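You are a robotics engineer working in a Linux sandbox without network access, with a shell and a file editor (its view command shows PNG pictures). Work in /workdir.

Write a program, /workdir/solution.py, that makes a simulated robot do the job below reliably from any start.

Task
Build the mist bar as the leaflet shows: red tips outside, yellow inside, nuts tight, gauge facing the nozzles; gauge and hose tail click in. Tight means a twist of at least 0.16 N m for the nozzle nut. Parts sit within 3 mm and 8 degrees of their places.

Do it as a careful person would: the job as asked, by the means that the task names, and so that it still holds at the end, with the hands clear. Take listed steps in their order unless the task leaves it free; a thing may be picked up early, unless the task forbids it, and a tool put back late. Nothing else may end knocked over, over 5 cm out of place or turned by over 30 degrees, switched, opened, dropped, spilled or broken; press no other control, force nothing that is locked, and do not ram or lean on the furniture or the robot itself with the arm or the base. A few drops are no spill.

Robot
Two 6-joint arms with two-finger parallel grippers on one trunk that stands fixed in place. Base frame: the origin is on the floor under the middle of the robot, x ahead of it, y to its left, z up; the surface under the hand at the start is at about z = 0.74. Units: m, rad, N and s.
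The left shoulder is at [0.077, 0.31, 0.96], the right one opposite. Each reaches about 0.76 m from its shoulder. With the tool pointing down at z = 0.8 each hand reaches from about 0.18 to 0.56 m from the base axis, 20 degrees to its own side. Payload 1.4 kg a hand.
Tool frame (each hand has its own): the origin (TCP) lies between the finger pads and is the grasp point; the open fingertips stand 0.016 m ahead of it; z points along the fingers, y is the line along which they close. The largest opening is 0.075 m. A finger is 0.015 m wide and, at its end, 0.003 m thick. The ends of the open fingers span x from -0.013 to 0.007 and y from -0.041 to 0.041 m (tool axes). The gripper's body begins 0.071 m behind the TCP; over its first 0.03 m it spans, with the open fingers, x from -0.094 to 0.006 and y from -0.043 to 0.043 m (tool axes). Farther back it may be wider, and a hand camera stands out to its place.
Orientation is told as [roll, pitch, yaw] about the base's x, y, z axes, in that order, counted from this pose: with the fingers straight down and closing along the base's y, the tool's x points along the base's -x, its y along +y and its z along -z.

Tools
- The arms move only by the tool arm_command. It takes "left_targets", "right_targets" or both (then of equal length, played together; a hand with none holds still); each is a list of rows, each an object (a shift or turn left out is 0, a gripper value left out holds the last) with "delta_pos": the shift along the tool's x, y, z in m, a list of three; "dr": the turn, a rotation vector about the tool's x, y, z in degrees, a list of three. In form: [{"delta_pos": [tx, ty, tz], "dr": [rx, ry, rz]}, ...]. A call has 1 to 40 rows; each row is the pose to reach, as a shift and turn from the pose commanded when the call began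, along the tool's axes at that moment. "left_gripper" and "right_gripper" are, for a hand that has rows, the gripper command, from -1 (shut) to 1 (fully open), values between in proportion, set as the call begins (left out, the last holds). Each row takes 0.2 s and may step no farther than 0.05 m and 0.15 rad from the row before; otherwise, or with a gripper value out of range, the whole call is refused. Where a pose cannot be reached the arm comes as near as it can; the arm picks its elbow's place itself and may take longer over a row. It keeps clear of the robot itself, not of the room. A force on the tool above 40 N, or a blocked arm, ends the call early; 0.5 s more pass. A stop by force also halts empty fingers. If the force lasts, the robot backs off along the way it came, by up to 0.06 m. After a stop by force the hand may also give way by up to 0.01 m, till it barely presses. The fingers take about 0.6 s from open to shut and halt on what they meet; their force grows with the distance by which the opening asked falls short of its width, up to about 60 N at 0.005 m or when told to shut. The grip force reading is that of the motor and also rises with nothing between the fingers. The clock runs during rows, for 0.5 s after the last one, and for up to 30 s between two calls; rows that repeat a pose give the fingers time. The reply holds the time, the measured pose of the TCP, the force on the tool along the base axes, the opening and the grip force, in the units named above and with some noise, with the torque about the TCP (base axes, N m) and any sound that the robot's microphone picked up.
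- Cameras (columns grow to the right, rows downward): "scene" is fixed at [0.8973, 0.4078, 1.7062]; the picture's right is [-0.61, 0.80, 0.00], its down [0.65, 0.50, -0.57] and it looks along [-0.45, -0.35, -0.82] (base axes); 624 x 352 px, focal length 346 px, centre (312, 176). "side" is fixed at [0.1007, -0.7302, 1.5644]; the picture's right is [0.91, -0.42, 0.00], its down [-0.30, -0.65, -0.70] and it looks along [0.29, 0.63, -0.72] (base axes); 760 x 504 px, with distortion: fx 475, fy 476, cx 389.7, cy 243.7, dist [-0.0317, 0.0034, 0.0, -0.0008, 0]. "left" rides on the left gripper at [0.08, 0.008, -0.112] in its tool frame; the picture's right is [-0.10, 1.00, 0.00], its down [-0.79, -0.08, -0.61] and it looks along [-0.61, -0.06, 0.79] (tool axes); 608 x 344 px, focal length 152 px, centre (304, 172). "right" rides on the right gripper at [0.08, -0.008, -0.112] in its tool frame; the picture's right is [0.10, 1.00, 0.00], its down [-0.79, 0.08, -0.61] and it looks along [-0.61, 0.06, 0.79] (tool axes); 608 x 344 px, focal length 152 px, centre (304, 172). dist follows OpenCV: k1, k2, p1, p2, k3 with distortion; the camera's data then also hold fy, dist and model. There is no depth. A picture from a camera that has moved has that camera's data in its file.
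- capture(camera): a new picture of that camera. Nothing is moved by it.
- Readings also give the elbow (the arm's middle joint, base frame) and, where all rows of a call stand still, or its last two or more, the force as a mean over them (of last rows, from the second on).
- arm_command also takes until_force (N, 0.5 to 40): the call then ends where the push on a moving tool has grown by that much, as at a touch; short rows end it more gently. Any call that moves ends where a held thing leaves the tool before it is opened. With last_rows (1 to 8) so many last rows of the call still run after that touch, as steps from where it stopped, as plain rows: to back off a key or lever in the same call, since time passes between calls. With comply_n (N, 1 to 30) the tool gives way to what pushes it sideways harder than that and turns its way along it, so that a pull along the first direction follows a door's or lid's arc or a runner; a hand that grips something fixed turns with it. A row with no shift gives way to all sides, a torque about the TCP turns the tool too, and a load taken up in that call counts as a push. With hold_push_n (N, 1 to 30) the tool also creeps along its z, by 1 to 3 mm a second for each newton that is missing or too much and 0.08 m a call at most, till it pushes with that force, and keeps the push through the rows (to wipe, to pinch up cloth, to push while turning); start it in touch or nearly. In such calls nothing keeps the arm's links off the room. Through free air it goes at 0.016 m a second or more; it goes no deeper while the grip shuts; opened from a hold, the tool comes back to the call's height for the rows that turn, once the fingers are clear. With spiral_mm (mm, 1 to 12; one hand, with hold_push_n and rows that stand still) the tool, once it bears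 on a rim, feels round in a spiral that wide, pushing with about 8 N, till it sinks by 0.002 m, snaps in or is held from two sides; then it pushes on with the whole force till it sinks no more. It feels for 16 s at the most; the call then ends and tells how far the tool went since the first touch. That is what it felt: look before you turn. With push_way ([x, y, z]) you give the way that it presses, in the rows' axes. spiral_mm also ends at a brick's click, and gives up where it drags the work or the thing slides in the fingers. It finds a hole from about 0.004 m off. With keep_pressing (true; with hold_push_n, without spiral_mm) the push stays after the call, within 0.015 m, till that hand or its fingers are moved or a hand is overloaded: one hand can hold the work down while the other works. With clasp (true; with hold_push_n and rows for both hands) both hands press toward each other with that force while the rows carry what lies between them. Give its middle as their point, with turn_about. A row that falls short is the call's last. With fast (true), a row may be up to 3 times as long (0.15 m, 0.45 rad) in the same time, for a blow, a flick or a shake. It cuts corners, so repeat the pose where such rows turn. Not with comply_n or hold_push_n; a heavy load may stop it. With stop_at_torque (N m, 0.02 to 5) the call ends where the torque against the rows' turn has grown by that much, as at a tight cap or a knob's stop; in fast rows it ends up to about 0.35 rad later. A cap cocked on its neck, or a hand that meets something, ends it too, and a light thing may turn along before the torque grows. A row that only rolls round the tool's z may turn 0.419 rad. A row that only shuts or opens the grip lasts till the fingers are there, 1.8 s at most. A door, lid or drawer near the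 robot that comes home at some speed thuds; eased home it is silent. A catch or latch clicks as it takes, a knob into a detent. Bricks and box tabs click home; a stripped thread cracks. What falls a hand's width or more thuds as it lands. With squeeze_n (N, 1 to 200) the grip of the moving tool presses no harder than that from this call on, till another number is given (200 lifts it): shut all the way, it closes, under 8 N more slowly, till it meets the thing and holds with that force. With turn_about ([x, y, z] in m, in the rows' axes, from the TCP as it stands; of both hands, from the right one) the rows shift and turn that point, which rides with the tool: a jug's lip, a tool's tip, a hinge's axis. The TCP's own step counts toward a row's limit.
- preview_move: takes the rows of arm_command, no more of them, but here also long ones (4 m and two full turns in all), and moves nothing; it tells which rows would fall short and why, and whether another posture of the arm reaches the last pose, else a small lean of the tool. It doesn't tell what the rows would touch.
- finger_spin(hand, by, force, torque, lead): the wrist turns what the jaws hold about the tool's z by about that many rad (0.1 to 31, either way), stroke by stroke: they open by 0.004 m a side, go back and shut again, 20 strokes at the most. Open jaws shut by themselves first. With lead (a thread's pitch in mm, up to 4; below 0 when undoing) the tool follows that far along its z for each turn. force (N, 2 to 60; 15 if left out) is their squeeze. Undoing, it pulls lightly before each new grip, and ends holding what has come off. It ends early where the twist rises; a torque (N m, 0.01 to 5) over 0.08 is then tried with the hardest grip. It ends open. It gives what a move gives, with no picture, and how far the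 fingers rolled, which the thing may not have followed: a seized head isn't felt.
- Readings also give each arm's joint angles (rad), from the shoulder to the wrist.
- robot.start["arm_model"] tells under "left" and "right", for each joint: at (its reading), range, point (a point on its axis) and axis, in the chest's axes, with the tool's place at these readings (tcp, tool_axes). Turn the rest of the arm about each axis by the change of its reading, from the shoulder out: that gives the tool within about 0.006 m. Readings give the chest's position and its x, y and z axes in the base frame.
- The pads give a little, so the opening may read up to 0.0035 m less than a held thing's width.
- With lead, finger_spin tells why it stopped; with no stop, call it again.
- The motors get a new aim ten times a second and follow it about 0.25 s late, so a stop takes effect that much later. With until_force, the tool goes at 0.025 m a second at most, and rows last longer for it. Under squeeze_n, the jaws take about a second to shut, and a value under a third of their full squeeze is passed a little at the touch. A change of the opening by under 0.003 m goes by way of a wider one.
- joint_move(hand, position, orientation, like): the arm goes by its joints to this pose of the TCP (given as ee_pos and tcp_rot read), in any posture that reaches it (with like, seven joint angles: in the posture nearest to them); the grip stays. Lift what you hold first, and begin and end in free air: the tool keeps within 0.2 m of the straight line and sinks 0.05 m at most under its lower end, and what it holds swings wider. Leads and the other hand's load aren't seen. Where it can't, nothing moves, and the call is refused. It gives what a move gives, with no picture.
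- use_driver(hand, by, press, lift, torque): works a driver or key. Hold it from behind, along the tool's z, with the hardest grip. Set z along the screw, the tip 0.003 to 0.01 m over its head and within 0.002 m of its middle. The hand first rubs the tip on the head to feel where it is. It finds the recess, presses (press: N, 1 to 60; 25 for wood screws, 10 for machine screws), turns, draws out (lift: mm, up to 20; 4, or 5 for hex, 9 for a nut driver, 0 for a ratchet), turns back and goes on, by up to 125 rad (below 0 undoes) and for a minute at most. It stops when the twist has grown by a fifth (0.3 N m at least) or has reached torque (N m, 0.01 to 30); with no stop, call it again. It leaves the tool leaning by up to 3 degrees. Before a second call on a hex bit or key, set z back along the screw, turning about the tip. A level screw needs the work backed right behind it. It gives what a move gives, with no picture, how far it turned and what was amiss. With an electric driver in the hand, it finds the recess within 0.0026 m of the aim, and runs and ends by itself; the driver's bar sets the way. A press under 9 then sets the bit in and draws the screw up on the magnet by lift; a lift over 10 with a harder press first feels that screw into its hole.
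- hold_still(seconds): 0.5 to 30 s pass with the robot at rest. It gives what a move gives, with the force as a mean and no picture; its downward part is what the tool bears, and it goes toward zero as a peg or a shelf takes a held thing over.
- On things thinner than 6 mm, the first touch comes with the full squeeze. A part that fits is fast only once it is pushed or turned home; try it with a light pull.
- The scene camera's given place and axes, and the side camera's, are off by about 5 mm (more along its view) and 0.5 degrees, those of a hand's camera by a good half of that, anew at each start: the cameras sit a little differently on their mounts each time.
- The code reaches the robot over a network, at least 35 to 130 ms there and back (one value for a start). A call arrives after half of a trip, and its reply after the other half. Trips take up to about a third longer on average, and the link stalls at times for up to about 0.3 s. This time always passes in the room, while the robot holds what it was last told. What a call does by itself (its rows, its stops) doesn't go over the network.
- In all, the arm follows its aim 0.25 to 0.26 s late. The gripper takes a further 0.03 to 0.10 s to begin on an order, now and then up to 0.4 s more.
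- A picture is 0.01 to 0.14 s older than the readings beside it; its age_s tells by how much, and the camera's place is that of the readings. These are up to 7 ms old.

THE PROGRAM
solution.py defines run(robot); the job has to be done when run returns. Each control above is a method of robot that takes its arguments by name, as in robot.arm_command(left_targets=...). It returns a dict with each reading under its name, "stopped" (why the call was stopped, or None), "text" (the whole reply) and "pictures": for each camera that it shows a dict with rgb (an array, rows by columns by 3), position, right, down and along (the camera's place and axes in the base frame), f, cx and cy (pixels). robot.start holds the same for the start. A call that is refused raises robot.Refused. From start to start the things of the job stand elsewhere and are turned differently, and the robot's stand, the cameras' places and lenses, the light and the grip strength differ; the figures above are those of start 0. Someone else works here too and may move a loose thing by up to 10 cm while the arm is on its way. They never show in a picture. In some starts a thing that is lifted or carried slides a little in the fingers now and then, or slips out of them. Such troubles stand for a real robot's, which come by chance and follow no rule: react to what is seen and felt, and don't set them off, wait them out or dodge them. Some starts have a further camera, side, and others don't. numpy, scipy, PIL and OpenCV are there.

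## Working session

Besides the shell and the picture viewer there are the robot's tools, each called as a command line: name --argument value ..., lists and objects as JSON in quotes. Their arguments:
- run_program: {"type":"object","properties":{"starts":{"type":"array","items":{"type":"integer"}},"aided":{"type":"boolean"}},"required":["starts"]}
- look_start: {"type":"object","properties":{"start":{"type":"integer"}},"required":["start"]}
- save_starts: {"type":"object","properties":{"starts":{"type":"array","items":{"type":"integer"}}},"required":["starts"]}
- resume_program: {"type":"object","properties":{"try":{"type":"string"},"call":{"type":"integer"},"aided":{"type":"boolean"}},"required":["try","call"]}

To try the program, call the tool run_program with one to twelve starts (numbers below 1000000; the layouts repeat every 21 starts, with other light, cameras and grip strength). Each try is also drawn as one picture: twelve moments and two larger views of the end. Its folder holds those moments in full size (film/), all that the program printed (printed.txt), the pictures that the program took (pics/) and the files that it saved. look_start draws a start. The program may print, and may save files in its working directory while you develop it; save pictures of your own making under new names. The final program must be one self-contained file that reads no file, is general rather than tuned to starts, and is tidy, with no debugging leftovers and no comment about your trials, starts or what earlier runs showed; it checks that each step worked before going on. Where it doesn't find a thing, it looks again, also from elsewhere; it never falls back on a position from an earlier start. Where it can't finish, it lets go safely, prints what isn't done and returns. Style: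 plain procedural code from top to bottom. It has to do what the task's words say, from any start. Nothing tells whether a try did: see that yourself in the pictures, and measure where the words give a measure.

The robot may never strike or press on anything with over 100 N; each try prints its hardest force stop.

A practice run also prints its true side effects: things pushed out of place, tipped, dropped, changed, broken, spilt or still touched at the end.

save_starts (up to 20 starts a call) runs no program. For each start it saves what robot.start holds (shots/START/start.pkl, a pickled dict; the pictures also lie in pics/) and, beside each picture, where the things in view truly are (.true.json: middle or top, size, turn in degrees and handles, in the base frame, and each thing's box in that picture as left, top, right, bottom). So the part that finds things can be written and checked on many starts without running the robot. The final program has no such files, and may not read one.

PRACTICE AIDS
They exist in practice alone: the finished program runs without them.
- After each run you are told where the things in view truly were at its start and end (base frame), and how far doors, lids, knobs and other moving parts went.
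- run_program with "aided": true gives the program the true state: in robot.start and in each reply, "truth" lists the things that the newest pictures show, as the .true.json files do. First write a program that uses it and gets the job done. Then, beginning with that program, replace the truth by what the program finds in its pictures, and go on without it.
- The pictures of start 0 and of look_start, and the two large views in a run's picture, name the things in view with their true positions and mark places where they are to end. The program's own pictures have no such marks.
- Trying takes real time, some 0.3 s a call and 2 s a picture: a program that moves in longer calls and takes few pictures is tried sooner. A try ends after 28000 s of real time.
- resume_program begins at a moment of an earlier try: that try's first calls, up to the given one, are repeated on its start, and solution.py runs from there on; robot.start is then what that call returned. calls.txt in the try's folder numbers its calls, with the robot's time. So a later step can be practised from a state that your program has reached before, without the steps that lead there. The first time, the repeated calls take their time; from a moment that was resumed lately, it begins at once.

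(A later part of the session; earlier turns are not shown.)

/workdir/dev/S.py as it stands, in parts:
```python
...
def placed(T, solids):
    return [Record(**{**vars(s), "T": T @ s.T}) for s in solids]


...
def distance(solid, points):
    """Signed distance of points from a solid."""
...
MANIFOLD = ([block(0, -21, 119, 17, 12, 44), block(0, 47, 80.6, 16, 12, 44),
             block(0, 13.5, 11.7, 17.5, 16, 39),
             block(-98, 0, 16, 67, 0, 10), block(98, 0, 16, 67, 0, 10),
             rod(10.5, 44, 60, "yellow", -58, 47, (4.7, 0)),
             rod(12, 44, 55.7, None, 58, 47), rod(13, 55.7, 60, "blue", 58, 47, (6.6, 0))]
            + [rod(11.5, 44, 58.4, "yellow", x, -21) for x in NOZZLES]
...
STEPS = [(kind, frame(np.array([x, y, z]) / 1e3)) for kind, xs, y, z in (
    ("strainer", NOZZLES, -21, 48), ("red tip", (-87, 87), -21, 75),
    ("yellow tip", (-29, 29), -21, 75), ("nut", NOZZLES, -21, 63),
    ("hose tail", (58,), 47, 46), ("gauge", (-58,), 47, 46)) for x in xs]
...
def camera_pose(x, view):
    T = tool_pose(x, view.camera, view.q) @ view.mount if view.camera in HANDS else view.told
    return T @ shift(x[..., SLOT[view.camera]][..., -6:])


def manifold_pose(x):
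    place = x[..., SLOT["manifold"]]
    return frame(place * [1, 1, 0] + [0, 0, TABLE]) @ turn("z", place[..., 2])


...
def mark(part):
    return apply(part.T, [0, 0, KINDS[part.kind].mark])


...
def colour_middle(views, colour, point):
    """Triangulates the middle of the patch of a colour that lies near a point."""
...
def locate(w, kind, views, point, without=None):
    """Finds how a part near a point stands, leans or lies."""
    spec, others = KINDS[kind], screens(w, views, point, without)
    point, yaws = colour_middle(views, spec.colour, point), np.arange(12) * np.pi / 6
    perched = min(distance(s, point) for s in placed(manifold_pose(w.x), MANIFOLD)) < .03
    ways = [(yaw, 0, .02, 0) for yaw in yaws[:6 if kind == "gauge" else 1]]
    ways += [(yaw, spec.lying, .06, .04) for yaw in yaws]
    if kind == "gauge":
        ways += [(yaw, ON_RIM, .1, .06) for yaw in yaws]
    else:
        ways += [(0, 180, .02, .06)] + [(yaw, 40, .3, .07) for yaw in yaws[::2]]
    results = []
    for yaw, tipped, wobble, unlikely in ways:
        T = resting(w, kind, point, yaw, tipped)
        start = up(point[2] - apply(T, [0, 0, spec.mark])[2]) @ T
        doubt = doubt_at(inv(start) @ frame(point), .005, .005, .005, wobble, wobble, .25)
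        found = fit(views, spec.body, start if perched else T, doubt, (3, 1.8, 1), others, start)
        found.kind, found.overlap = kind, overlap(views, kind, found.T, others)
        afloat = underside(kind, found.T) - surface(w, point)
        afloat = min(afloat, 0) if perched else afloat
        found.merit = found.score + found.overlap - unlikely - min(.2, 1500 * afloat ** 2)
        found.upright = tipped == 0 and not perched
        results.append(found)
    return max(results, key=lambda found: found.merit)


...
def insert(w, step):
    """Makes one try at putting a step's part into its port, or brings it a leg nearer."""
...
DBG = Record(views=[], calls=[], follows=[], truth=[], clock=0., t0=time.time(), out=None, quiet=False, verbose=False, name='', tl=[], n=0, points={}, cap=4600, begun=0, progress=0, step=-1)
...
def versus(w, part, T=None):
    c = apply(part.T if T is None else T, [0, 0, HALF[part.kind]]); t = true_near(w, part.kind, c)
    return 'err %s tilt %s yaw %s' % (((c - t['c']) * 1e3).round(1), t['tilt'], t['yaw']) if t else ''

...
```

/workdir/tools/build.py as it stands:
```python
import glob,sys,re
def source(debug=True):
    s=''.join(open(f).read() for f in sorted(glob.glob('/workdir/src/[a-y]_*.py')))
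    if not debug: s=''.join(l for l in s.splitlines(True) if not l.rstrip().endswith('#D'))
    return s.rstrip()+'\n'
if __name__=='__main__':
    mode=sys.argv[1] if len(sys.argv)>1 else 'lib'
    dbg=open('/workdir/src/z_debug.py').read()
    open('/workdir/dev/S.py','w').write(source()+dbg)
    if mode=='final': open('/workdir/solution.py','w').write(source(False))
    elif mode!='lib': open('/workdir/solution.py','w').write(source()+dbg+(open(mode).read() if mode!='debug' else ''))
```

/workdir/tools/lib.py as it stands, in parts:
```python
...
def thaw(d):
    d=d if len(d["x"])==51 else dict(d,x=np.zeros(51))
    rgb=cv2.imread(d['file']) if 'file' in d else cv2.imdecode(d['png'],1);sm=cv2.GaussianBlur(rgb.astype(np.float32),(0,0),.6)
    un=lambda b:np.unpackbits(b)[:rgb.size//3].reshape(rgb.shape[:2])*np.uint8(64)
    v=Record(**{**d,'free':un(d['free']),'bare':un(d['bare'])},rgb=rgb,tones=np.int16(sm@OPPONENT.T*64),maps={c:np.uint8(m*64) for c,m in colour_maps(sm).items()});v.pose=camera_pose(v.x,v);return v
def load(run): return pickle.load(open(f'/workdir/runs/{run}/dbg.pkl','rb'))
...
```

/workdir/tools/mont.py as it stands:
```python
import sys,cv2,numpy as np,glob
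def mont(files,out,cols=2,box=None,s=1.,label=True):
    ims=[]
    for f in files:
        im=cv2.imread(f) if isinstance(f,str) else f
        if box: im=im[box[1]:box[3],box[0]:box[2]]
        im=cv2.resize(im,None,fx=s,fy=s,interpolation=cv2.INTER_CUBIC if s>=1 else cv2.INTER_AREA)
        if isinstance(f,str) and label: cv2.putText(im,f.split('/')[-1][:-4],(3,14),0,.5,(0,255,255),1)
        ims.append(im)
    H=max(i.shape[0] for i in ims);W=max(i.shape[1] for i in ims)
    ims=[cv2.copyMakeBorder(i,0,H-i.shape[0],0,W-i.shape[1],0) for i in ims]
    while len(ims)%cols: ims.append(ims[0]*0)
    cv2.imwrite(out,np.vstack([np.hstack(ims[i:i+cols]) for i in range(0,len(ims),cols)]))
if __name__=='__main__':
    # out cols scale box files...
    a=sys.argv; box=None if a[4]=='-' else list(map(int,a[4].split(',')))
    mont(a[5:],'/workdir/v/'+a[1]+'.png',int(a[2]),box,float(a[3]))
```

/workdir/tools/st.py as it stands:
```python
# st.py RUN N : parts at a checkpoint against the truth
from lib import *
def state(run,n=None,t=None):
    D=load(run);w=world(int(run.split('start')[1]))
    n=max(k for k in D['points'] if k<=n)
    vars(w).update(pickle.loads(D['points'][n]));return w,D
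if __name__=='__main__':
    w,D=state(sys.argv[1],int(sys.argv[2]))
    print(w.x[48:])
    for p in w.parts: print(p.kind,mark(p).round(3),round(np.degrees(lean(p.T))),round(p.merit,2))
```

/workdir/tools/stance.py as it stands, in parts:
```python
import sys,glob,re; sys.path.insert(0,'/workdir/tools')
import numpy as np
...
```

resume_program --try "035_start91" --call 855 --aided true

```text
start 91: the program ran to its end; ended at 2249 s after 301 calls; force stops 0; side effects: none; picture: runs/036_start91/film.png
truly, at the start (base frame, m): mist bar manifold middle [0.505, -0.068, 0.775], turned -128.0 degrees; nozzle strainer middle [0.362, 0.207, 0.755], turned -119.0 degrees; red spray tip middle [0.549, 0.201, 0.757], turned -120.0 degrees; nozzle strainer middle [0.409, 0.313, 0.763], turned 47.0 degrees; yellow spray tip middle [0.588, 0.286, 0.757], turned -122.0 degrees; nozzle strainer middle [0.337, 0.293, 0.755], turned 179.0 degrees; yellow spray tip middle [0.348, 0.16, 0.749], turned 32.0 degrees; nozzle strainer middle [0.46, 0.245, 0.763], turned 177.0 degrees; red spray tip middle [0.354, 0.257, 0.749], turned 24.0 degrees; nozzle nut middle [0.589, -0.434, 0.759], turned 43.0 degrees; nozzle nut middle [0.453, -0.416, 0.759], turned -17.0 degrees; nozzle nut middle [0.329, -0.106, 0.751], turned 148.0 degrees; nozzle nut middle [0.519, -0.465, 0.759], turned -115.0 degrees; pressure gauge middle [0.696, 0.218, 0.779], turned -155.0 degrees; hose tail middle [0.35, -0.501, 0.768], turned 17.0 degrees; white fittings board middle [0.507, -0.345, 0.749], turned -90.0 degrees
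truly, at the end (base frame, m): mist bar manifold middle [0.504, -0.069, 0.775], turned -128.0 degrees; nozzle strainer middle [0.434, -0.125, 0.804], turned -157.0 degrees; red spray tip middle [0.434, -0.125, 0.824], turned -173.0 degrees; nozzle strainer middle [0.54, 0.013, 0.804], turned 26.0 degrees; yellow spray tip middle [0.505, -0.034, 0.824], turned -159.0 degrees; nozzle strainer middle [0.505, -0.033, 0.804], turned 112.0 degrees; yellow spray tip middle [0.47, -0.08, 0.824], turned 12.0 degrees; red spray tip middle [0.54, 0.012, 0.824], turned 0.0 degrees; nozzle nut middle [0.47, -0.079, 0.814], turned 19.0 degrees; nozzle nut middle [0.505, -0.033, 0.814], turned 29.0 degrees; nozzle nut middle [0.54, 0.013, 0.814], turned 173.0 degrees; nozzle nut middle [0.434, -0.125, 0.814], turned -64.0 degrees; pressure gauge middle [0.577, -0.052, 0.826], turned -127.0 degrees; hose tail middle [0.506, -0.144, 0.814], turned 53.0 degrees; white fittings board middle [0.507, -0.345, 0.749], turned -90.0 degrees; white parts board middle [0.507, 0.235, 0.75], turned -90.0 degrees
fitted 14 loose 0
sim 2249 s, real 424 s, cpu 42 s, 74 views, 166 MB
```

```bash
cd /workdir; W=150 tools/g 036_start91 0 9000 "STEP|route|locate|gap|foot |push|seated|NOT|GONE|!" "dip" | head -90
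```

```text
1765 STEP 12 hose tail put_in call 5
1765 route hose tail right tilt 20 cost 0.7 0.8 slant 0.0 side 33 
1777 locate hose tail 1.56 0.72 0.85 0 err [-2.7 -0.2 2.6] tilt 0 yaw 17.0
1777 route hose tail right tilt 20 cost 0.0 0.1 slant 0.0 side 33 
1793 gap 0.0234 0.0225 [-0.3 -0.2 25.5]
1814 push 2 [-0.2 -0.2 -3.4] 
1815 push 3.5 [-0.2 0.3 -8.3] 
1815 foot 0 [-0.6 -0.5 3.6] in 0.99 TRUE [0.1 0.5 3.] tilt 1 yaw 69.0
1828 seated? 0.65 0.89 [0.6 0.8 2.2 15.5 -6.5 0.2] TRUE [0.1 0.4 1.] tilt 0 yaw 70.0
1828 NOT SEATED
1837 locate hose tail 1.40 0.52 0.88 0 err [0.3 -0.2 -6.4] tilt 0 yaw 70.0
1837 STEP 12 hose tail put_in call 47
1837 route hose tail right tilt 20 cost 0.2 0.3 slant 0.0 side 2 
1850 locate hose tail 1.35 0.46 0.90 1 err [-1. -0.2 -6.6] tilt 0 yaw 70.0
1850 route hose tail right tilt 20 cost 0.2 0.3 slant 0.0 side 3 
1868 gap 0.0259 0.0225 [0.6 -0.2 25.]
1872 NOT TAKEN hose tail [0.502 -0.1434 0.803] False
1872 STEP 12 hose tail put_in call 64
1872 route hose tail right tilt 20 cost 0.4 0.4 slant 0.0 side 35 
1885 locate hose tail 1.46 0.54 0.91 0 err [-0.7 -0.8 -6.1] tilt 0 yaw 70.0
1885 route hose tail right tilt 20 cost 0.4 0.4 slant 0.0 side 7 
1905 gap 0.0238 0.0225 [-0.2 -0.2 26.9]
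1922 push 2 [-0. -0.2 -0.7] 
1923 push 3.5 [-0.1 -0.2 -0.4] 
1923 foot 0 [-1.6 -0.4 12.4] in 0.28 TRUE [2. -2. 14.] tilt 4 yaw 24.0
1933 push 2 [1.3 0. -5.2] 
1934 push 3.5 [-0.1 -0.1 -8.4] 
1934 foot 1 [2. 0.7 0.4] in 0.98 TRUE [-1.1 0.5 1.] tilt 3 yaw 24.0
1936 push 3 [0.5 0. -0.5] 
1937 push 6 [-0.4 -0.2 -0.9] 
1939 push 9 [-0.4 -0.4 -0.6] 
1940 push 12 [-0.2 -0.1 -0.5] 
1942 push 15 [-0.6 -0.2 -1.] 
1943 push 18 [-0.6 -0.2 -0.8] 
1955 seated? 0.64 0.86 [-0.4 0.7 1.5 19.5 13.7 -0.] TRUE [0.2 0.3 1.] tilt 0 yaw 25.0
1955 NOT SEATED
1964 locate hose tail 1.44 0.54 0.90 1 err [-0.7 -0.1 -6.1] tilt 0 yaw 25.0
1964 STEP 12 hose tail put_in call 123
1964 route hose tail right tilt 20 cost 0.3 0.4 slant 0.0 side 35 
1976 locate hose tail 1.38 0.47 0.91 0 err [-0.4 0.1 -6.7] tilt 0 yaw 25.0
1976 route hose tail right tilt 20 cost 0.3 0.4 slant 0.0 side 35 
1997 gap 0.023 0.0225 [0.3 -0. 28.5]
2009 push 2 [0.7 0.2 -2.] 
2011 push 3.5 [-0. -0. -8.4] 
2011 foot 0 [0.1 0.3 1.4] in 0.99 TRUE [0.8 -0.4 2.] tilt 2 yaw 53.0
2012 ! right None {'heard': 'snap'} [2.3, 1.4, 4.4]
2012 push 3 [0.9 -0.2 -1.7] snap
2025 seated? 0.61 0.88 [0.7 0.6 1.2 13.5 -16.7 0.] TRUE [0.2 0.4 -0.] tilt 0 yaw 53.0
2025 STEP 13 gauge put_in call 162
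2025 route gauge left tilt 58 cost 0.9 9.0 slant 0.0 side 0 VIA [0.38 -0.034 0.74] 0
2055 locate gauge 1.41 0.62 0.79 0 err [3.4 -1.1 1.] tilt 0 yaw -155.0
2055 route gauge left tilt 66 cost 5.7 7.8 slant 0.0 side 1 
2075 gap 0.0497 0.049 [1.6 -0.3 54.9]
2093 push 2 [-0.3 -0.1 -0.7] 
2095 push 3.5 [-0.5 0.3 -0.4] 
2095 foot 0 [-2.1 0.6 14.8] in 0.00 TRUE [0.2 -3.2 13.5] tilt 0 yaw -128.0
2104 push 2 [-0. 0.1 -0.8] 
2106 push 3.5 [-0.3 -0. -0.6] 
2106 foot 1 [-3. 1.8 14.9] in 0.00 TRUE [-0. -4.6 14.5] tilt 1 yaw -127.0
2112 push 2 [0.4 -0.6 -0.9] 
2113 push 3.5 [-0.7 0.2 -0.6] 
2113 foot 2 [-1.9 1.1 14.9] in 0.00 TRUE [0.1 -3.3 14.5] tilt 1 yaw -127.0
2124 push 2 [-0.4 -0. -0.6] 
2126 push 3.5 [-0.3 -0.1 -1.] 
2126 foot 3 [-5.7 4. 15.1] in 0.00 TRUE [-0.4 -7.5 14.5] tilt 2 yaw -127.0
2136 push 2 [0.3 0.2 -1.4] 
2137 push 3.5 [-0.1 -0.2 -6.2] 
2137 foot 4 [0.2 -0.9 7.1] in 1.00 TRUE [0.5 -0.5 6.5] tilt 1 yaw -127.0
2149 seated? 0.56 0.86 [1.1 1.3 1.1 2.3 -9. 6.1] TRUE [-0.2 0.3 1.5] tilt 0 yaw -127.0
2149 NOT SEATED
2157 locate gauge 1.20 0.34 0.86 1 err [-1.1 -2.6 -4.7] tilt 0 yaw -127.0
2157 STEP 13 gauge put_in call 254
2157 route gauge right tilt 40 cost 0.9 1.4 slant 0.0 side 2 
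2184 locate gauge 1.16 0.37 0.80 1 err [-2.4 0.2 -7.5] tilt 0 yaw -127.0
2184 route gauge right tilt 40 cost 2.2 2.7 slant 0.0 side 2 
2208 gap 0.022 0.0216 [-0. -0. 56.]
2218 push 2 [0. -0. -7.] 
2220 push 3.5 [0.2 -0.4 -5.5] 
2220 foot 0 [-0.2 0.2 1.6] in 1.00 TRUE [-1.4 0.7 0.5] tilt 3 yaw -127.0
2222 ! right None {'heard': 'snap'} [-3.1, -0.9, 3.9]
2222 push 3 [0.3 0.1 0.6] snap
2234 seated? 0.57 0.86 [1.9 -0.3 1. 0.1 -10.9 -16.7] TRUE [0.1 0.5 0.5] tilt 0 yaw -127.0
```

```bash
cd /workdir; cat > /tmp/e.py <<'E'
import sys; sys.path.insert(0,'/workdir/tools'); from sub import *
sub('''    point, yaws = colour_middle(views, spec.colour, point), np.arange(12) * np.pi / 6
    perched = min(distance(s, point) for s in placed(manifold_pose(w.x), MANIFOLD)) < .03
''','''    manifold, yaws = placed(manifold_pose(w.x), MANIFOLD), np.arange(12) * np.pi / 6
    if not any(s.colour == spec.colour and distance(s, point) < .012 for s in manifold):
        point = colour_middle(views, spec.colour, point)
    perched = min(distance(s, point) for s in manifold) < .03
''',1)
E
python /tmp/e.py; python tools/build.py; cat > /tmp/a.py <<'E'
import sys; sys.path.insert(0,'/workdir/tools')
from st import *
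for n,ts,kind,step in ((47,(1837,1850),'hose tail',12),(254,(2157,2184),'gauge',13)):
    w,D=state('036_start91',n);V=D['views']
    for t in ts:
        i=int(np.argmin([abs(v['clock']-t) for v in V]));vs=[thaw(d) for d in V[i-1:i+1]];w.x=vs[-1].x
        for v in vs: v.pose=camera_pose(w.x,v)
        part=[p for p in w.parts if p.kind==kind][0];part.T=manifold_pose(w.x)@STEPS[step][1]
        DBG.truth=vs[-1].truth
        f=locate(w,kind,vs,mark(part),part);print(kind,f.merit,f.score,versus(w,f))
E
python /tmp/a.py
```

```text
hose tail 1.5727187486845133 0.6669099358440697 err [ 0.1 -0.3  0.3] tilt 0 yaw 70.0
hose tail 1.5035034218026664 0.6087781066444083 err [-0.6 -0.2  0.9] tilt 0 yaw 70.0
gauge 1.501109579337062 0.6383483315248516 err [-2.6 -0.9  1.1] tilt 0 yaw -127.0
gauge 1.5150094548987336 0.6756293419361801 err [-0.9 -0.2  0.8] tilt 0 yaw -127.0
```

```bash
cd /workdir; python tools/build.py final; awk 'length>100' solution.py; python -c "import solution"; wc -l solution.py; python tools/build.py debug; df -h /workdir | tail -1
```

```text
    bent, rolled = q[ok][:, 4:].T ** 2              # a stretched arm may lurch across rolled fingers
2057 solution.py
/dev/vda        252G   19G   63G  23% /
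```

run_program --starts '[176,175,180,184,188,182,173,177,179,168]' --aided true

```text
start 176: the program ran to its end; ended at 2391 s after 1151 calls; force stops 0; side effects: none; picture: runs/037_start176/film.png
truly, at the start (base frame, m): mist bar manifold middle [0.495, 0.048, 0.775], turned -138.0 degrees; nozzle strainer middle [0.788, 0.465, 0.755], turned -109.0 degrees; red spray tip middle [0.773, 0.237, 0.757], turned 114.0 degrees; nozzle strainer middle [0.511, 0.227, 0.755], turned -99.0 degrees; yellow spray tip middle [0.748, 0.132, 0.757], turned -118.0 degrees; nozzle strainer middle [0.761, 0.402, 0.763], turned 78.0 degrees; yellow spray tip middle [0.581, 0.183, 0.749], turned 71.0 degrees; nozzle strainer middle [0.546, -0.068, 0.755], turned 106.0 degrees; red spray tip middle [0.723, 0.372, 0.757], turned -50.0 degrees; nozzle nut middle [0.503, -0.112, 0.751], turned 170.0 degrees; nozzle nut middle [0.229, -0.16, 0.759], turned 54.0 degrees; nozzle nut middle [0.348, 0.138, 0.751], turned 22.0 degrees; nozzle nut middle [0.364, -0.087, 0.759], turned 47.0 degrees; pressure gauge middle [0.795, 0.178, 0.787], turned 120.0 degrees; hose tail middle [0.451, 0.168, 0.768], turned -90.0 degrees; white fittings board middle [0.286, -0.165, 0.749], turned -133.0 degrees
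truly, at the end (base frame, m): mist bar manifold middle [0.494, 0.048, 0.775], turned -137.0 degrees; nozzle strainer middle [0.544, 0.122, 0.804], turned 154.0 degrees; red spray tip middle [0.417, 0.005, 0.824], turned 85.0 degrees; nozzle strainer middle [0.459, 0.044, 0.804], turned -123.0 degrees; yellow spray tip middle [0.459, 0.044, 0.824], turned -145.0 degrees; nozzle strainer middle [0.501, 0.084, 0.804], turned 31.0 degrees; yellow spray tip middle [0.501, 0.084, 0.824], turned 89.0 degrees; nozzle strainer middle [0.417, 0.005, 0.804], turned 112.0 degrees; red spray tip middle [0.544, 0.122, 0.824], turned -79.0 degrees; nozzle nut middle [0.459, 0.044, 0.814], turned -164.0 degrees; nozzle nut middle [0.416, 0.005, 0.814], turned -17.0 degrees; nozzle nut middle [0.544, 0.123, 0.814], turned 20.0 degrees; nozzle nut middle [0.501, 0.083, 0.814], turned 66.0 degrees; pressure gauge middle [0.569, 0.053, 0.826], turned -138.0 degrees; hose tail middle [0.484, -0.026, 0.814], turned -115.0 degrees; white fittings board middle [0.286, -0.165, 0.749], turned -133.0 degrees
fitted 14 loose 0
sim 2391 s, real 2417 s, cpu 214 s, 281 views, 275 MB

start 175: the program ran to its end; ended at 2723 s after 1211 calls; force stops 0; side effects: none; picture: runs/037_start175/film.png
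truly, at the start (base frame, m): mist bar manifold middle [0.505, -0.068, 0.775], turned -128.0 degrees; nozzle strainer middle [0.362, 0.207, 0.755], turned -119.0 degrees; red spray tip middle [0.549, 0.201, 0.757], turned -120.0 degrees; nozzle strainer middle [0.409, 0.313, 0.763], turned 47.0 degrees; yellow spray tip middle [0.588, 0.286, 0.757], turned -122.0 degrees; nozzle strainer middle [0.337, 0.293, 0.755], turned 179.0 degrees; yellow spray tip middle [0.348, 0.16, 0.749], turned 32.0 degrees; nozzle strainer middle [0.46, 0.245, 0.763], turned 177.0 degrees; red spray tip middle [0.354, 0.257, 0.749], turned 24.0 degrees; nozzle nut middle [0.589, -0.434, 0.759], turned 43.0 degrees; nozzle nut middle [0.453, -0.416, 0.759], turned -17.0 degrees; nozzle nut middle [0.329, -0.106, 0.751], turned 148.0 degrees; nozzle nut middle [0.519, -0.465, 0.759], turned -115.0 degrees; pressure gauge middle [0.696, 0.218, 0.779], turned -155.0 degrees; hose tail middle [0.35, -0.501, 0.768], turned 17.0 degrees; white fittings board middle [0.507, -0.345, 0.749], turned -90.0 degrees
truly, at the end (base frame, m): mist bar manifold middle [0.504, -0.068, 0.775], turned -128.0 degrees; red spray tip middle [0.434, -0.124, 0.824], turned -173.0 degrees; yellow spray tip middle [0.505, -0.033, 0.824], turned -160.0 degrees; yellow spray tip middle [0.469, -0.078, 0.824], turned 17.0 degrees; red spray tip middle [0.54, 0.013, 0.824], turned 0.0 degrees; nozzle nut middle [0.469, -0.078, 0.814], turned 54.0 degrees; nozzle nut middle [0.505, -0.032, 0.814], turned 26.0 degrees; nozzle nut middle [0.54, 0.014, 0.814], turned 108.0 degrees; nozzle nut middle [0.434, -0.124, 0.814], turned -78.0 degrees; pressure gauge middle [0.728, 0.185, 0.751], turned 179.0 degrees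; hose tail middle [0.505, -0.143, 0.814], turned 69.0 degrees; white fittings board middle [0.507, -0.345, 0.749], turned -90.0 degrees; white parts board middle [0.507, 0.235, 0.75], turned -90.0 degrees
TIMEOUT
fitted 13 loose 0
sim 2723 s, real 2409 s, cpu 236 s, 365 views, 324 MB

start 180: the program ran to its end; ended at 2374 s after 1213 calls; force stops 0; side effects: none; picture: runs/037_start180/film.png
truly, at the start (base frame, m): mist bar manifold middle [0.589, -0.008, 0.775], turned 6.0 degrees; nozzle strainer middle [0.495, 0.358, 0.763], turned -31.0 degrees; red spray tip middle [0.485, 0.433, 0.749], turned -70.0 degrees; nozzle strainer middle [0.705, 0.185, 0.755], turned -66.0 degrees; yellow spray tip middle [0.394, 0.107, 0.749], turned -76.0 degrees; nozzle strainer middle [0.601, 0.112, 0.763], turned -47.0 degrees; yellow spray tip middle [0.537, 0.34, 0.757], turned 92.0 degrees; nozzle strainer middle [0.587, 0.294, 0.763], turned -157.0 degrees; red spray tip middle [0.491, -0.144, 0.749], turned 49.0 degrees; nozzle nut middle [0.428, -0.029, 0.751], turned 176.0 degrees; nozzle nut middle [0.562, -0.304, 0.759], turned 127.0 degrees; nozzle nut middle [0.403, -0.324, 0.751], turned -83.0 degrees; nozzle nut middle [0.518, -0.551, 0.751], turned -178.0 degrees; pressure gauge middle [0.789, 0.249, 0.779], turned -25.0 degrees; hose tail middle [0.423, -0.142, 0.768], turned 37.0 degrees; white parts board middle [0.557, 0.235, 0.75], turned -90.0 degrees
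truly, at the end (base frame, m): mist bar manifold middle [0.588, -0.009, 0.775], turned 6.0 degrees; nozzle strainer middle [0.677, -0.02, 0.804], turned -70.0 degrees; red spray tip middle [0.677, -0.02, 0.824], turned -117.0 degrees; nozzle strainer middle [0.562, -0.032, 0.804], turned -76.0 degrees; yellow spray tip middle [0.562, -0.033, 0.824], turned -79.0 degrees; nozzle strainer middle [0.505, -0.039, 0.804], turned -72.0 degrees; yellow spray tip middle [0.619, -0.026, 0.824], turned 83.0 degrees; nozzle strainer middle [0.619, -0.026, 0.804], turned 179.0 degrees; red spray tip middle [0.505, -0.039, 0.824], turned 69.0 degrees; nozzle nut middle [0.677, -0.02, 0.814], turned 105.0 degrees; nozzle nut middle [0.619, -0.027, 0.814], turned 108.0 degrees; nozzle nut middle [0.562, -0.033, 0.814], turned -65.0 degrees; nozzle nut middle [0.504, -0.039, 0.814], turned -148.0 degrees; pressure gauge middle [0.526, 0.032, 0.826], turned 6.0 degrees; hose tail middle [0.641, 0.044, 0.814], turned 80.0 degrees; white fittings board middle [0.585, -0.315, 0.749], turned -90.0 degrees
fitted 14 loose 0
sim 2374 s, real 2409 s, cpu 167 s, 219 views, 260 MB

start 184: the program ran to its end; ended at 2208 s after 1022 calls; force stops 0; side effects: none; picture: runs/037_start184/film.png
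truly, at the start (base frame, m): mist bar manifold middle [0.519, -0.106, 0.775], turned 89.0 degrees; nozzle strainer middle [0.694, 0.221, 0.755], turned 18.0 degrees; red spray tip middle [0.399, 0.17, 0.757], turned 103.0 degrees; nozzle strainer middle [0.611, 0.245, 0.763], turned 138.0 degrees; yellow spray tip middle [0.757, 0.126, 0.749], turned 23.0 degrees; nozzle strainer middle [0.35, -0.119, 0.755], turned 175.0 degrees; yellow spray tip middle [0.337, 0.198, 0.749], turned -76.0 degrees; nozzle strainer middle [0.744, 0.18, 0.755], turned -74.0 degrees; red spray tip middle [0.534, 0.111, 0.757], turned 30.0 degrees; nozzle nut middle [0.539, -0.313, 0.759], turned 92.0 degrees; nozzle nut middle [0.418, -0.244, 0.755], turned -176.0 degrees; nozzle nut middle [0.414, -0.548, 0.751], turned 137.0 degrees; nozzle nut middle [0.49, -0.303, 0.759], turned -165.0 degrees; pressure gauge middle [0.599, 0.065, 0.787], turned 128.0 degrees; hose tail middle [0.34, -0.322, 0.768], turned 147.0 degrees; white fittings board middle [0.522, -0.387, 0.749], turned -91.0 degrees
truly, at the end (base frame, m): mist bar manifold middle [0.52, -0.106, 0.775], turned 89.0 degrees; red spray tip middle [0.543, -0.02, 0.824], turned 87.0 degrees; yellow spray tip middle [0.54, -0.135, 0.824], turned -31.0 degrees; yellow spray tip middle [0.541, -0.078, 0.824], turned -56.0 degrees; red spray tip middle [0.539, -0.193, 0.824], turned 5.0 degrees; nozzle nut middle [0.54, -0.135, 0.814], turned 98.0 degrees; nozzle nut middle [0.543, -0.019, 0.814], turned 102.0 degrees; nozzle nut middle [0.539, -0.193, 0.814], turned 143.0 degrees; nozzle nut middle [0.542, -0.077, 0.814], turned -174.0 degrees; pressure gauge middle [0.472, -0.163, 0.826], turned 89.0 degrees; hose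 tail middle [0.474, -0.047, 0.814], turned -169.0 degrees; white fittings board middle [0.522, -0.387, 0.749], turned -91.0 degrees; white parts board middle [0.507, 0.185, 0.75], turned -90.0 degrees
fitted 14 loose 0
sim 2208 s, real 2206 s, cpu 183 s, 246 views, 296 MB

start 188: the program ran to its end; ended at 1996 s after 946 calls; force stops 0; side effects: none; picture: runs/037_start188/film.png
truly, at the start (base frame, m): mist bar manifold middle [0.517, 0.138, 0.775], turned 87.0 degrees; nozzle strainer middle [0.497, 0.3, 0.755], turned -130.0 degrees; red spray tip middle [0.392, 0.406, 0.749], turned 173.0 degrees; nozzle strainer middle [0.399, 0.179, 0.755], turned 142.0 degrees; yellow spray tip middle [0.796, 0.43, 0.749], turned 124.0 degrees; nozzle strainer middle [0.414, 0.23, 0.755], turned 84.0 degrees; yellow spray tip middle [0.644, 0.316, 0.757], turned 37.0 degrees; nozzle strainer middle [0.406, 0.27, 0.755], turned -32.0 degrees; red spray tip middle [0.549, 0.62, 0.749], turned 61.0 degrees; nozzle nut middle [0.542, -0.253, 0.759], turned -103.0 degrees; nozzle nut middle [0.388, 0.118, 0.751], turned -154.0 degrees; nozzle nut middle [0.522, -0.151, 0.759], turned 118.0 degrees; nozzle nut middle [0.43, -0.115, 0.759], turned 65.0 degrees; pressure gauge middle [0.473, 0.621, 0.779], turned -170.0 degrees; hose tail middle [0.611, -0.224, 0.776], turned -5.0 degrees; white fittings board middle [0.549, -0.171, 0.749], turned -96.0 degrees
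truly, at the end (base frame, m): mist bar manifold middle [0.516, 0.139, 0.775], turned 87.0 degrees; nozzle strainer middle [0.542, 0.224, 0.804], turned -141.0 degrees; red spray tip middle [0.532, 0.051, 0.824], turned 124.0 degrees; nozzle strainer middle [0.532, 0.051, 0.804], turned 132.0 degrees; yellow spray tip middle [0.538, 0.167, 0.824], turned 73.0 degrees; nozzle strainer middle [0.535, 0.109, 0.804], turned 81.0 degrees; yellow spray tip middle [0.535, 0.109, 0.824], turned 11.0 degrees; nozzle strainer middle [0.538, 0.167, 0.804], turned -36.0 degrees; red spray tip middle [0.542, 0.224, 0.824], turned -17.0 degrees; nozzle nut middle [0.532, 0.051, 0.814], turned -117.0 degrees; nozzle nut middle [0.542, 0.225, 0.814], turned 179.0 degrees; nozzle nut middle [0.535, 0.109, 0.814], turned 101.0 degrees; nozzle nut middle [0.539, 0.167, 0.814], turned 104.0 degrees; pressure gauge middle [0.466, 0.083, 0.826], turned 86.0 degrees; hose tail middle [0.472, 0.199, 0.814], turned 37.0 degrees; white parts board middle [0.557, 0.435, 0.75], turned -90.0 degrees
fitted 14 loose 0
sim 1996 s, real 2066 s, cpu 156 s, 228 views, 263 MB

start 182: the program ran to its end; ended at 2466 s after 1202 calls; force stops 0; side effects: none; picture: runs/037_start182/film.png
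truly, at the start (base frame, m): mist bar manifold middle [0.625, -0.002, 0.775], turned 101.0 degrees; nozzle strainer middle [0.616, 0.449, 0.755], turned 122.0 degrees; red spray tip middle [0.552, 0.235, 0.757], turned -147.0 degrees; nozzle strainer middle [0.489, -0.003, 0.755], turned 31.0 degrees; yellow spray tip middle [0.424, -0.066, 0.749], turned -169.0 degrees; nozzle strainer middle [0.395, 0.274, 0.755], turned 178.0 degrees; yellow spray tip middle [0.476, 0.332, 0.757], turned -88.0 degrees; nozzle strainer middle [0.627, 0.377, 0.763], turned -85.0 degrees; red spray tip middle [0.703, 0.158, 0.757], turned 141.0 degrees; nozzle nut middle [0.401, -0.402, 0.751], turned -179.0 degrees; nozzle nut middle [0.561, -0.35, 0.759], turned -88.0 degrees; nozzle nut middle [0.402, -0.355, 0.751], turned 74.0 degrees; nozzle nut middle [0.493, -0.09, 0.751], turned -63.0 degrees; pressure gauge middle [0.422, 0.449, 0.779], turned -44.0 degrees; hose tail middle [0.69, -0.25, 0.776], turned 20.0 degrees; white fittings board middle [0.576, -0.31, 0.749], turned -92.0 degrees
truly, at the end (base frame, m): mist bar manifold middle [0.624, -0.004, 0.775], turned 101.0 degrees; nozzle strainer middle [0.628, 0.085, 0.804], turned 74.0 degrees; red spray tip middle [0.628, 0.085, 0.824], turned 171.0 degrees; yellow spray tip middle [0.649, -0.029, 0.824], turned 174.0 degrees; nozzle strainer middle [0.649, -0.029, 0.804], turned 116.0 degrees; yellow spray tip middle [0.639, 0.028, 0.824], turned -77.0 degrees; nozzle strainer middle [0.639, 0.028, 0.804], turned -111.0 degrees; red spray tip middle [0.66, -0.085, 0.824], turned 103.0 degrees; nozzle nut middle [0.661, -0.086, 0.814], turned 167.0 degrees; nozzle nut middle [0.639, 0.028, 0.814], turned -122.0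 degrees; nozzle nut middle [0.65, -0.029, 0.814], turned 50.0 degrees; nozzle nut middle [0.628, 0.085, 0.814], turned -37.0 degrees; pressure gauge middle [0.589, -0.07, 0.826], turned 100.0 degrees; hose tail middle [0.567, 0.044, 0.814], turned 53.0 degrees; white fittings board middle [0.576, -0.31, 0.749], turned -92.0 degrees; white parts board middle [0.572, 0.279, 0.75], turned -89.0 degrees
fitted 14 loose 0
sim 2466 s, real 2522 s, cpu 184 s, 233 views, 262 MB

start 173: the program ran to its end; ended at 2145 s after 981 calls; force stops 0; side effects: none; picture: runs/037_start173/film.png
truly, at the start (base frame, m): mist bar manifold middle [0.582, 0.082, 0.775], turned -94.0 degrees; nozzle strainer middle [0.488, 0.464, 0.763], turned -176.0 degrees; red spray tip middle [0.379, 0.434, 0.757], turned 102.0 degrees; nozzle strainer middle [0.448, 0.184, 0.755], turned 79.0 degrees; yellow spray tip middle [0.514, 0.361, 0.757], turned 95.0 degrees; nozzle strainer middle [0.443, 0.22, 0.755], turned -177.0 degrees; yellow spray tip middle [0.544, 0.445, 0.757], turned -144.0 degrees; nozzle strainer middle [0.621, 0.277, 0.763], turned -147.0 degrees; red spray tip middle [0.406, 0.574, 0.749], turned -13.0 degrees; nozzle nut middle [0.578, -0.108, 0.759], turned -23.0 degrees; nozzle nut middle [0.482, -0.298, 0.759], turned -79.0 degrees; nozzle nut middle [0.425, 0.134, 0.751], turned 33.0 degrees; nozzle nut middle [0.539, -0.329, 0.759], turned -175.0 degrees; pressure gauge middle [0.381, 0.2, 0.779], turned -144.0 degrees; hose tail middle [0.318, -0.134, 0.752], turned -84.0 degrees; white parts board middle [0.507, 0.385, 0.75], turned -90.0 degrees
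truly, at the end (base frame, m): mist bar manifold middle [0.581, 0.081, 0.775], turned -94.0 degrees; nozzle strainer middle [0.566, 0.168, 0.804], turned 91.0 degrees; red spray tip middle [0.555, -0.004, 0.824], turned 51.0 degrees; nozzle strainer middle [0.555, -0.004, 0.804], turned -6.0 degrees; yellow spray tip middle [0.558, 0.053, 0.824], turned 64.0 degrees; nozzle strainer middle [0.559, 0.053, 0.804], turned -128.0 degrees; yellow spray tip middle [0.563, 0.111, 0.824], turned 175.0 degrees; nozzle strainer middle [0.563, 0.111, 0.804], turned -159.0 degrees; red spray tip middle [0.566, 0.168, 0.824], turned -68.0 degrees; nozzle nut middle [0.562, 0.111, 0.814], turned -9.0 degrees; nozzle nut middle [0.559, 0.053, 0.814], turned -22.0 degrees; nozzle nut middle [0.566, 0.169, 0.814], turned 51.0 degrees; nozzle nut middle [0.555, -0.005, 0.814], turned -164.0 degrees; pressure gauge middle [0.632, 0.136, 0.826], turned -94.0 degrees; hose tail middle [0.625, 0.02, 0.814], turned 113.0 degrees; white parts board middle [0.507, 0.385, 0.75], turned -90.0 degrees
fitted 14 loose 0
sim 2145 s, real 2141 s, cpu 192 s, 230 views, 261 MB

start 177: the program ran to its end; ended at 2006 s after 930 calls; force stops 0; side effects: none; picture: runs/037_start177/film.png
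truly, at the start (base frame, m): mist bar manifold middle [0.395, -0.21, 0.775], turned 87.0 degrees; nozzle strainer middle [0.291, 0.258, 0.755], turned -126.0 degrees; red spray tip middle [0.552, 0.063, 0.749], turned -75.0 degrees; nozzle strainer middle [0.461, 0.218, 0.747], turned 1.0 degrees; yellow spray tip middle [0.568, -0.094, 0.749], turned 146.0 degrees; nozzle strainer middle [0.504, 0.031, 0.763], turned 57.0 degrees; yellow spray tip middle [0.54, -0.184, 0.749], turned -87.0 degrees; nozzle strainer middle [0.283, -0.152, 0.755], turned 46.0 degrees; red spray tip middle [0.444, 0.163, 0.757], turned 148.0 degrees; nozzle nut middle [0.504, -0.27, 0.751], turned 25.0 degrees; nozzle nut middle [0.268, -0.243, 0.751], turned -160.0 degrees; nozzle nut middle [0.387, -0.393, 0.759], turned 164.0 degrees; nozzle nut middle [0.3, -0.628, 0.759], turned -39.0 degrees; pressure gauge middle [0.388, 0.28, 0.779], turned -76.0 degrees; hose tail middle [0.411, -0.587, 0.776], turned -174.0 degrees; white parts board middle [0.385, 0.069, 0.75], turned -91.0 degrees
truly, at the end (base frame, m): mist bar manifold middle [0.395, -0.21, 0.775], turned 87.0 degrees; nozzle strainer middle [0.419, -0.125, 0.804], turned -128.0 degrees; red spray tip middle [0.411, -0.298, 0.824], turned -116.0 degrees; nozzle strainer middle [0.416, -0.183, 0.804], turned 118.0 degrees; yellow spray tip middle [0.417, -0.183, 0.824], turned 117.0 degrees; nozzle strainer middle [0.414, -0.24, 0.804], turned 24.0 degrees; yellow spray tip middle [0.414, -0.24, 0.824], turned -89.0 degrees; nozzle strainer middle [0.411, -0.298, 0.804], turned -23.0 degrees; red spray tip middle [0.419, -0.125, 0.824], turned 115.0 degrees; nozzle nut middle [0.417, -0.182, 0.814], turned 68.0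 degrees; nozzle nut middle [0.42, -0.124, 0.814], turned -175.0 degrees; nozzle nut middle [0.414, -0.24, 0.814], turned 127.0 degrees; nozzle nut middle [0.411, -0.298, 0.814], turned -36.0 degrees; pressure gauge middle [0.345, -0.266, 0.826], turned 87.0 degrees; hose tail middle [0.35, -0.15, 0.814], turned -101.0 degrees; white fittings board middle [0.399, -0.522, 0.749], turned -72.0 degrees
fitted 14 loose 0
sim 2006 s, real 2015 s, cpu 151 s, 216 views, 260 MB

start 179: the program ran to its end; ended at 2241 s after 1081 calls; force stops 0; side effects: none; picture: runs/037_start179/film.png
truly, at the start (base frame, m): mist bar manifold middle [0.517, 0.195, 0.775], turned -90.0 degrees; nozzle strainer middle [0.65, 0.475, 0.763], turned -52.0 degrees; red spray tip middle [0.56, 0.497, 0.757], turned 10.0 degrees; nozzle strainer middle [0.33, 0.207, 0.755], turned 103.0 degrees; yellow spray tip middle [0.507, 0.397, 0.757], turned 5.0 degrees; nozzle strainer middle [0.438, 0.658, 0.755], turned 119.0 degrees; yellow spray tip middle [0.422, 0.252, 0.749], turned -8.0 degrees; nozzle strainer middle [0.372, 0.343, 0.747], turned -75.0 degrees; red spray tip middle [0.398, 0.155, 0.749], turned 112.0 degrees; nozzle nut middle [0.436, -0.213, 0.759], turned 131.0 degrees; nozzle nut middle [0.648, 0.239, 0.751], turned 158.0 degrees; nozzle nut middle [0.391, 0.197, 0.751], turned -1.0 degrees; nozzle nut middle [0.646, -0.115, 0.759], turned -7.0 degrees; pressure gauge middle [0.402, 0.573, 0.787], turned -95.0 degrees; hose tail middle [0.597, -0.095, 0.776], turned 52.0 degrees; white fittings board middle [0.525, -0.116, 0.749], turned -86.0 degrees
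truly, at the end (base frame, m): mist bar manifold middle [0.516, 0.195, 0.775], turned -90.0 degrees; red spray tip middle [0.496, 0.282, 0.824], turned -12.0 degrees; yellow spray tip middle [0.496, 0.224, 0.824], turned 4.0 degrees; red spray tip middle [0.496, 0.109, 0.824], turned 118.0 degrees; nozzle nut middle [0.495, 0.108, 0.814], turned 152.0 degrees; nozzle nut middle [0.495, 0.282, 0.814], turned 169.0 degrees; nozzle nut middle [0.495, 0.224, 0.814], turned -19.0 degrees; nozzle nut middle [0.495, 0.166, 0.814], turned -89.0 degrees; pressure gauge middle [0.563, 0.253, 0.826], turned -91.0 degrees; hose tail middle [0.563, 0.137, 0.814], turned 53.0 degrees; white parts board middle [0.52, 0.475, 0.75], turned -89.0 degrees
fitted 14 loose 0
sim 2241 s, real 2203 s, cpu 203 s, 269 views, 323 MB

start 168: the program ran to its end; ended at 2053 s after 936 calls; force stops 0; side effects: none; picture: runs/037_start168/film.png
truly, at the start (base frame, m): mist bar manifold middle [0.515, -0.003, 0.775], turned -89.0 degrees; nozzle strainer middle [0.389, 0.36, 0.763], turned 25.0 degrees; red spray tip middle [0.577, 0.3, 0.757], turned 30.0 degrees; nozzle strainer middle [0.445, 0.447, 0.755], turned -31.0 degrees; yellow spray tip middle [0.685, 0.311, 0.749], turned 150.0 degrees; nozzle strainer middle [0.644, 0.028, 0.755], turned 170.0 degrees; yellow spray tip middle [0.383, 0.085, 0.749], turned -127.0 degrees; nozzle strainer middle [0.647, -0.08, 0.755], turned 105.0 degrees; red spray tip middle [0.351, 0.352, 0.749], turned -7.0 degrees; nozzle nut middle [0.443, -0.507, 0.751], turned -22.0 degrees; nozzle nut middle [0.364, -0.11, 0.751], turned -134.0 degrees; nozzle nut middle [0.454, -0.357, 0.759], turned -179.0 degrees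; nozzle nut middle [0.517, -0.158, 0.756], turned -148.0 degrees; pressure gauge middle [0.631, 0.211, 0.787], turned -133.0 degrees; hose tail middle [0.344, -0.245, 0.768], turned 63.0 degrees; white fittings board middle [0.507, -0.295, 0.749], turned -90.0 degrees
truly, at the end (base frame, m): mist bar manifold middle [0.516, -0.003, 0.775], turned -88.0 degrees; red spray tip middle [0.497, -0.09, 0.824], turned 31.0 degrees; nozzle strainer middle [0.493, 0.083, 0.804], turned -88.0 degrees; yellow spray tip middle [0.494, 0.025, 0.824], turned 129.0 degrees; yellow spray tip middle [0.496, -0.033, 0.824], turned -118.0 degrees; red spray tip middle [0.493, 0.083, 0.824], turned -43.0 degrees; nozzle nut middle [0.497, -0.091, 0.814], turned -26.0 degrees; nozzle nut middle [0.492, 0.083, 0.814], turned -92.0 degrees; nozzle nut middle [0.496, -0.033, 0.814], turned -146.0 degrees; nozzle nut middle [0.494, 0.025, 0.814], turned 142.0 degrees; pressure gauge middle [0.561, 0.056, 0.826], turned -89.0 degrees; hose tail middle [0.565, -0.06, 0.814], turned 64.0 degrees; white fittings board middle [0.507, -0.295, 0.749], turned -90.0 degrees; white parts board middle [0.507, 0.285, 0.75], turned -90.0 degrees
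fitted 14 loose 0
sim 2053 s, real 2026 s, cpu 165 s, 227 views, 261 MB
```

```bash
cd /workdir; grep -c "'snap'" runs/037_start*/out.txt | tr '\n' ' '; echo; python - <<'E'
import sys; sys.path.insert(0,'/workdir/tools')
from lib import *
D=load('037_start179')
for v in D['views'][-12:]:
    print(round(v['clock']),[t['centre'] for t in v['truth'] if 'yellow' in t['name']])
E
grep "STEP 13" runs/037_start175/out.txt | head -3; W=150 tools/g 037_start175 1800 2200 "." "dial|nudge" | head -70
```

```text
runs/037_start168/out.txt:2 runs/037_start173/out.txt:2 runs/037_start175/out.txt:1 runs/037_start176/out.txt:2 runs/037_start177/out.txt:2 runs/037_start179/out.txt:2 runs/037_start180/out.txt:2 runs/037_start182/out.txt:2 runs/037_start184/out.txt:2 runs/037_start188/out.txt:2 
2124 []
2143 [[0.496, 0.166, 0.824]]
2172 [[0.496, 0.166, 0.824]]
2178 [[0.496, 0.166, 0.824]]
2184 [[0.496, 0.166, 0.824]]
2187 [[0.496, 0.166, 0.824]]
2190 [[0.496, 0.166, 0.824]]
2197 [[0.496, 0.166, 0.824]]
2206 [[0.496, 0.224, 0.824], [0.496, 0.166, 0.824]]
2218 [[0.496, 0.224, 0.824], [0.496, 0.166, 0.824]]
2226 [[0.496, 0.224, 0.824], [0.496, 0.166, 0.824]]
2231 [[0.496, 0.224, 0.824], [0.496, 0.166, 0.824]]
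1821 STEP 13 gauge put_in call 851
1992 STEP 13 gauge put_in call 925
2012 STEP 13 gauge put_in call 929
1800 held 0.67 0.68 0.82 [0.6 0.1 0.3 -2.3] [0.6 0.1 0.9 -3.9] 0.0224 err [-0.4 -1. 1.2] tilt 0 yaw 69.0
1800 dip aim [-0.1 -0. 17.] foot [-0.4 0.7 23.9] TRUE [-1.5 -0.7 22.] tilt 0 yaw 69.0
1806 push 2 [-0.6 0.1 -5.9] 
1808 ! right None {'heard': 'snap'} [0.1, 0.8, 4.0]
1808 push 3.5 [0.1 0. -4.5] snap
1808 held 0.51 0.52 0.86 [0.8 0.4 0.1 -3.4] [2.6 0. 0.5 395.2] 0.0224 err [-0.4 -0.5 0.] tilt 0 yaw 69.0
1808 foot 0 [-1. -0.3 1.2] in 1.00 TRUE [-0.1 -0.9 -0.] tilt 0 yaw 69.0
1811 soft 8 0.0231 9.3
1812 soft 2 0.0231 6.4
1821 seated? 0.67 0.92 [0.9 0.5 1. 11.8 -20.4 0.2] TRUE [0.6 -0.2 -0.] tilt 0 yaw 69.0
1821 STEP 13 gauge put_in call 851
1821 route gauge left tilt 58 cost 0.9 9.0 slant 0.0 side 0 VIA [0.376 -0.034 0.74] 0
1850 locate gauge 1.43 0.60 0.83 2 err [-2.2 1.1 3.3] tilt 0 yaw -155.0
1850 route gauge left tilt 66 cost 6.0 8.2 slant 0.0 side 1 
1856 refine gauge 0.57 0.82 [1. -0.3 -1.]
1856 refine gauge 0.58 0.83 [0.7 -0.8 -0.3]
1856 take 0 [3.4 -2. -39.4] err [0.5 -0.7 1.9] tilt 0 yaw -155.0
1860 refine gauge 0.62 0.79 [0.5 0.3 -0.2]
1860 take 1 [1.4 0.6 -0.] err [1.2 -0.4 1.7] tilt 0 yaw -155.0
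1864 refine gauge 0.61 0.78 [0.1 0.3 1.]
1864 take 2 [1.4 0.4 2.9] err [1.5 -0.2 2.7] tilt 0 yaw -155.0
1868 refine gauge 0.59 0.79 [-0.2 -0.1 -0.9]
1868 take 3 [-0.1 -0.2 -1.] err [1.4 -0.3 1.9] tilt 0 yaw -155.0
1873 gap 0.0496 0.049 [-1.4 0.3 58.4]
1876 held 0.54 0.55 0.76 [-0.5 -0. 0.1 4.2] [-0.3 -0. 0.7 21.9] 0.049 err [1.7 0.5 3.] tilt 2 yaw -155.0
1876 bring cost 0.3
1879 ! left stopped in row 12 (left hand): the held thing left the tool; the commanded pose is now the measured one {} [-8.9, -1.7, -1.2]
1885 anchor left False [0. 4. -15.7 8.2 -0.7 -3.1]
1890 seated? 0.26 0.16 [2.2 0.9 1.2 -87.3 -44. 204.8] TRUE [-279.2 -25.2 -74.5] tilt 90 yaw 179.0
1894 seated? 0.18 0.21 [-3.2 -4.6 0.1 -160.9 49.4 92.6] TRUE [-279.2 -25.2 -74.5] tilt 90 yaw 179.0
1901 seated? 0.18 0.25 [-3.3 -4.5 1.4 -120.9 74.7 54.3] TRUE [-279.2 -25.3 -74.5] tilt 90 yaw 179.0
1901 NOT SEATED
1947 fingers left 0.96 [0.1 0.]
1988 fingers right 0.96 [0. -0.1]
1992 furniture 1 2 13
1992 parts 1 g1.3@0.722,0.201/88
1992 STEP 13 gauge put_in call 925
2012 locate gauge 1.39 0.65 0.78 89 err [-0. -0.8 1.9] tilt 90 yaw 179.0
2012 NOT TAKEN gauge [0.7216 0.2006 0.7526] True
2012 STEP 13 gauge put_in call 929
2021 locate gauge 1.31 0.58 0.78 89 err [-0.7 -0.8 2.1] tilt 90 yaw 179.0
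2021 NOT TAKEN gauge [0.7208 0.2006 0.7529] True
2021 STEP 13 gauge put_in call 933
2031 locate gauge 1.37 0.64 0.78 89 err [-0.7 -0.5 2.2] tilt 90 yaw 179.0
2031 NOT TAKEN gauge [0.7207 0.2009 0.7529] True
2070 fingers left 0.95 [-0.1 0.2]
2109 fingers right 0.96 [0.1 0.]
2114 furniture 1 2 13
2114 parts 1 g1.3@0.722,0.201/88
2114 STEP 13 gauge put_in call 973
2133 locate gauge 1.42 0.67 0.80 89 err [2.1 -1.9 0.1] tilt 90 yaw 179.0
2133 NOT TAKEN gauge [0.7244 0.2002 0.7507] True
2133 STEP 13 gauge put_in call 977
2143 locate gauge 1.42 0.68 0.79 89 err [0.1 -1.3 1.5] tilt 90 yaw 179.0
2143 NOT TAKEN gauge [0.7221 0.2007 0.7522] True
2143 STEP 13 gauge put_in call 981
2153 locate gauge 1.37 0.63 0.78 89 err [-0.3 -0.4 2.1] tilt 90 yaw 179.0
2153 NOT TAKEN gauge [0.7215 0.2016 0.7528] True
2192 fingers left 0.96 [0. -0.1]
```

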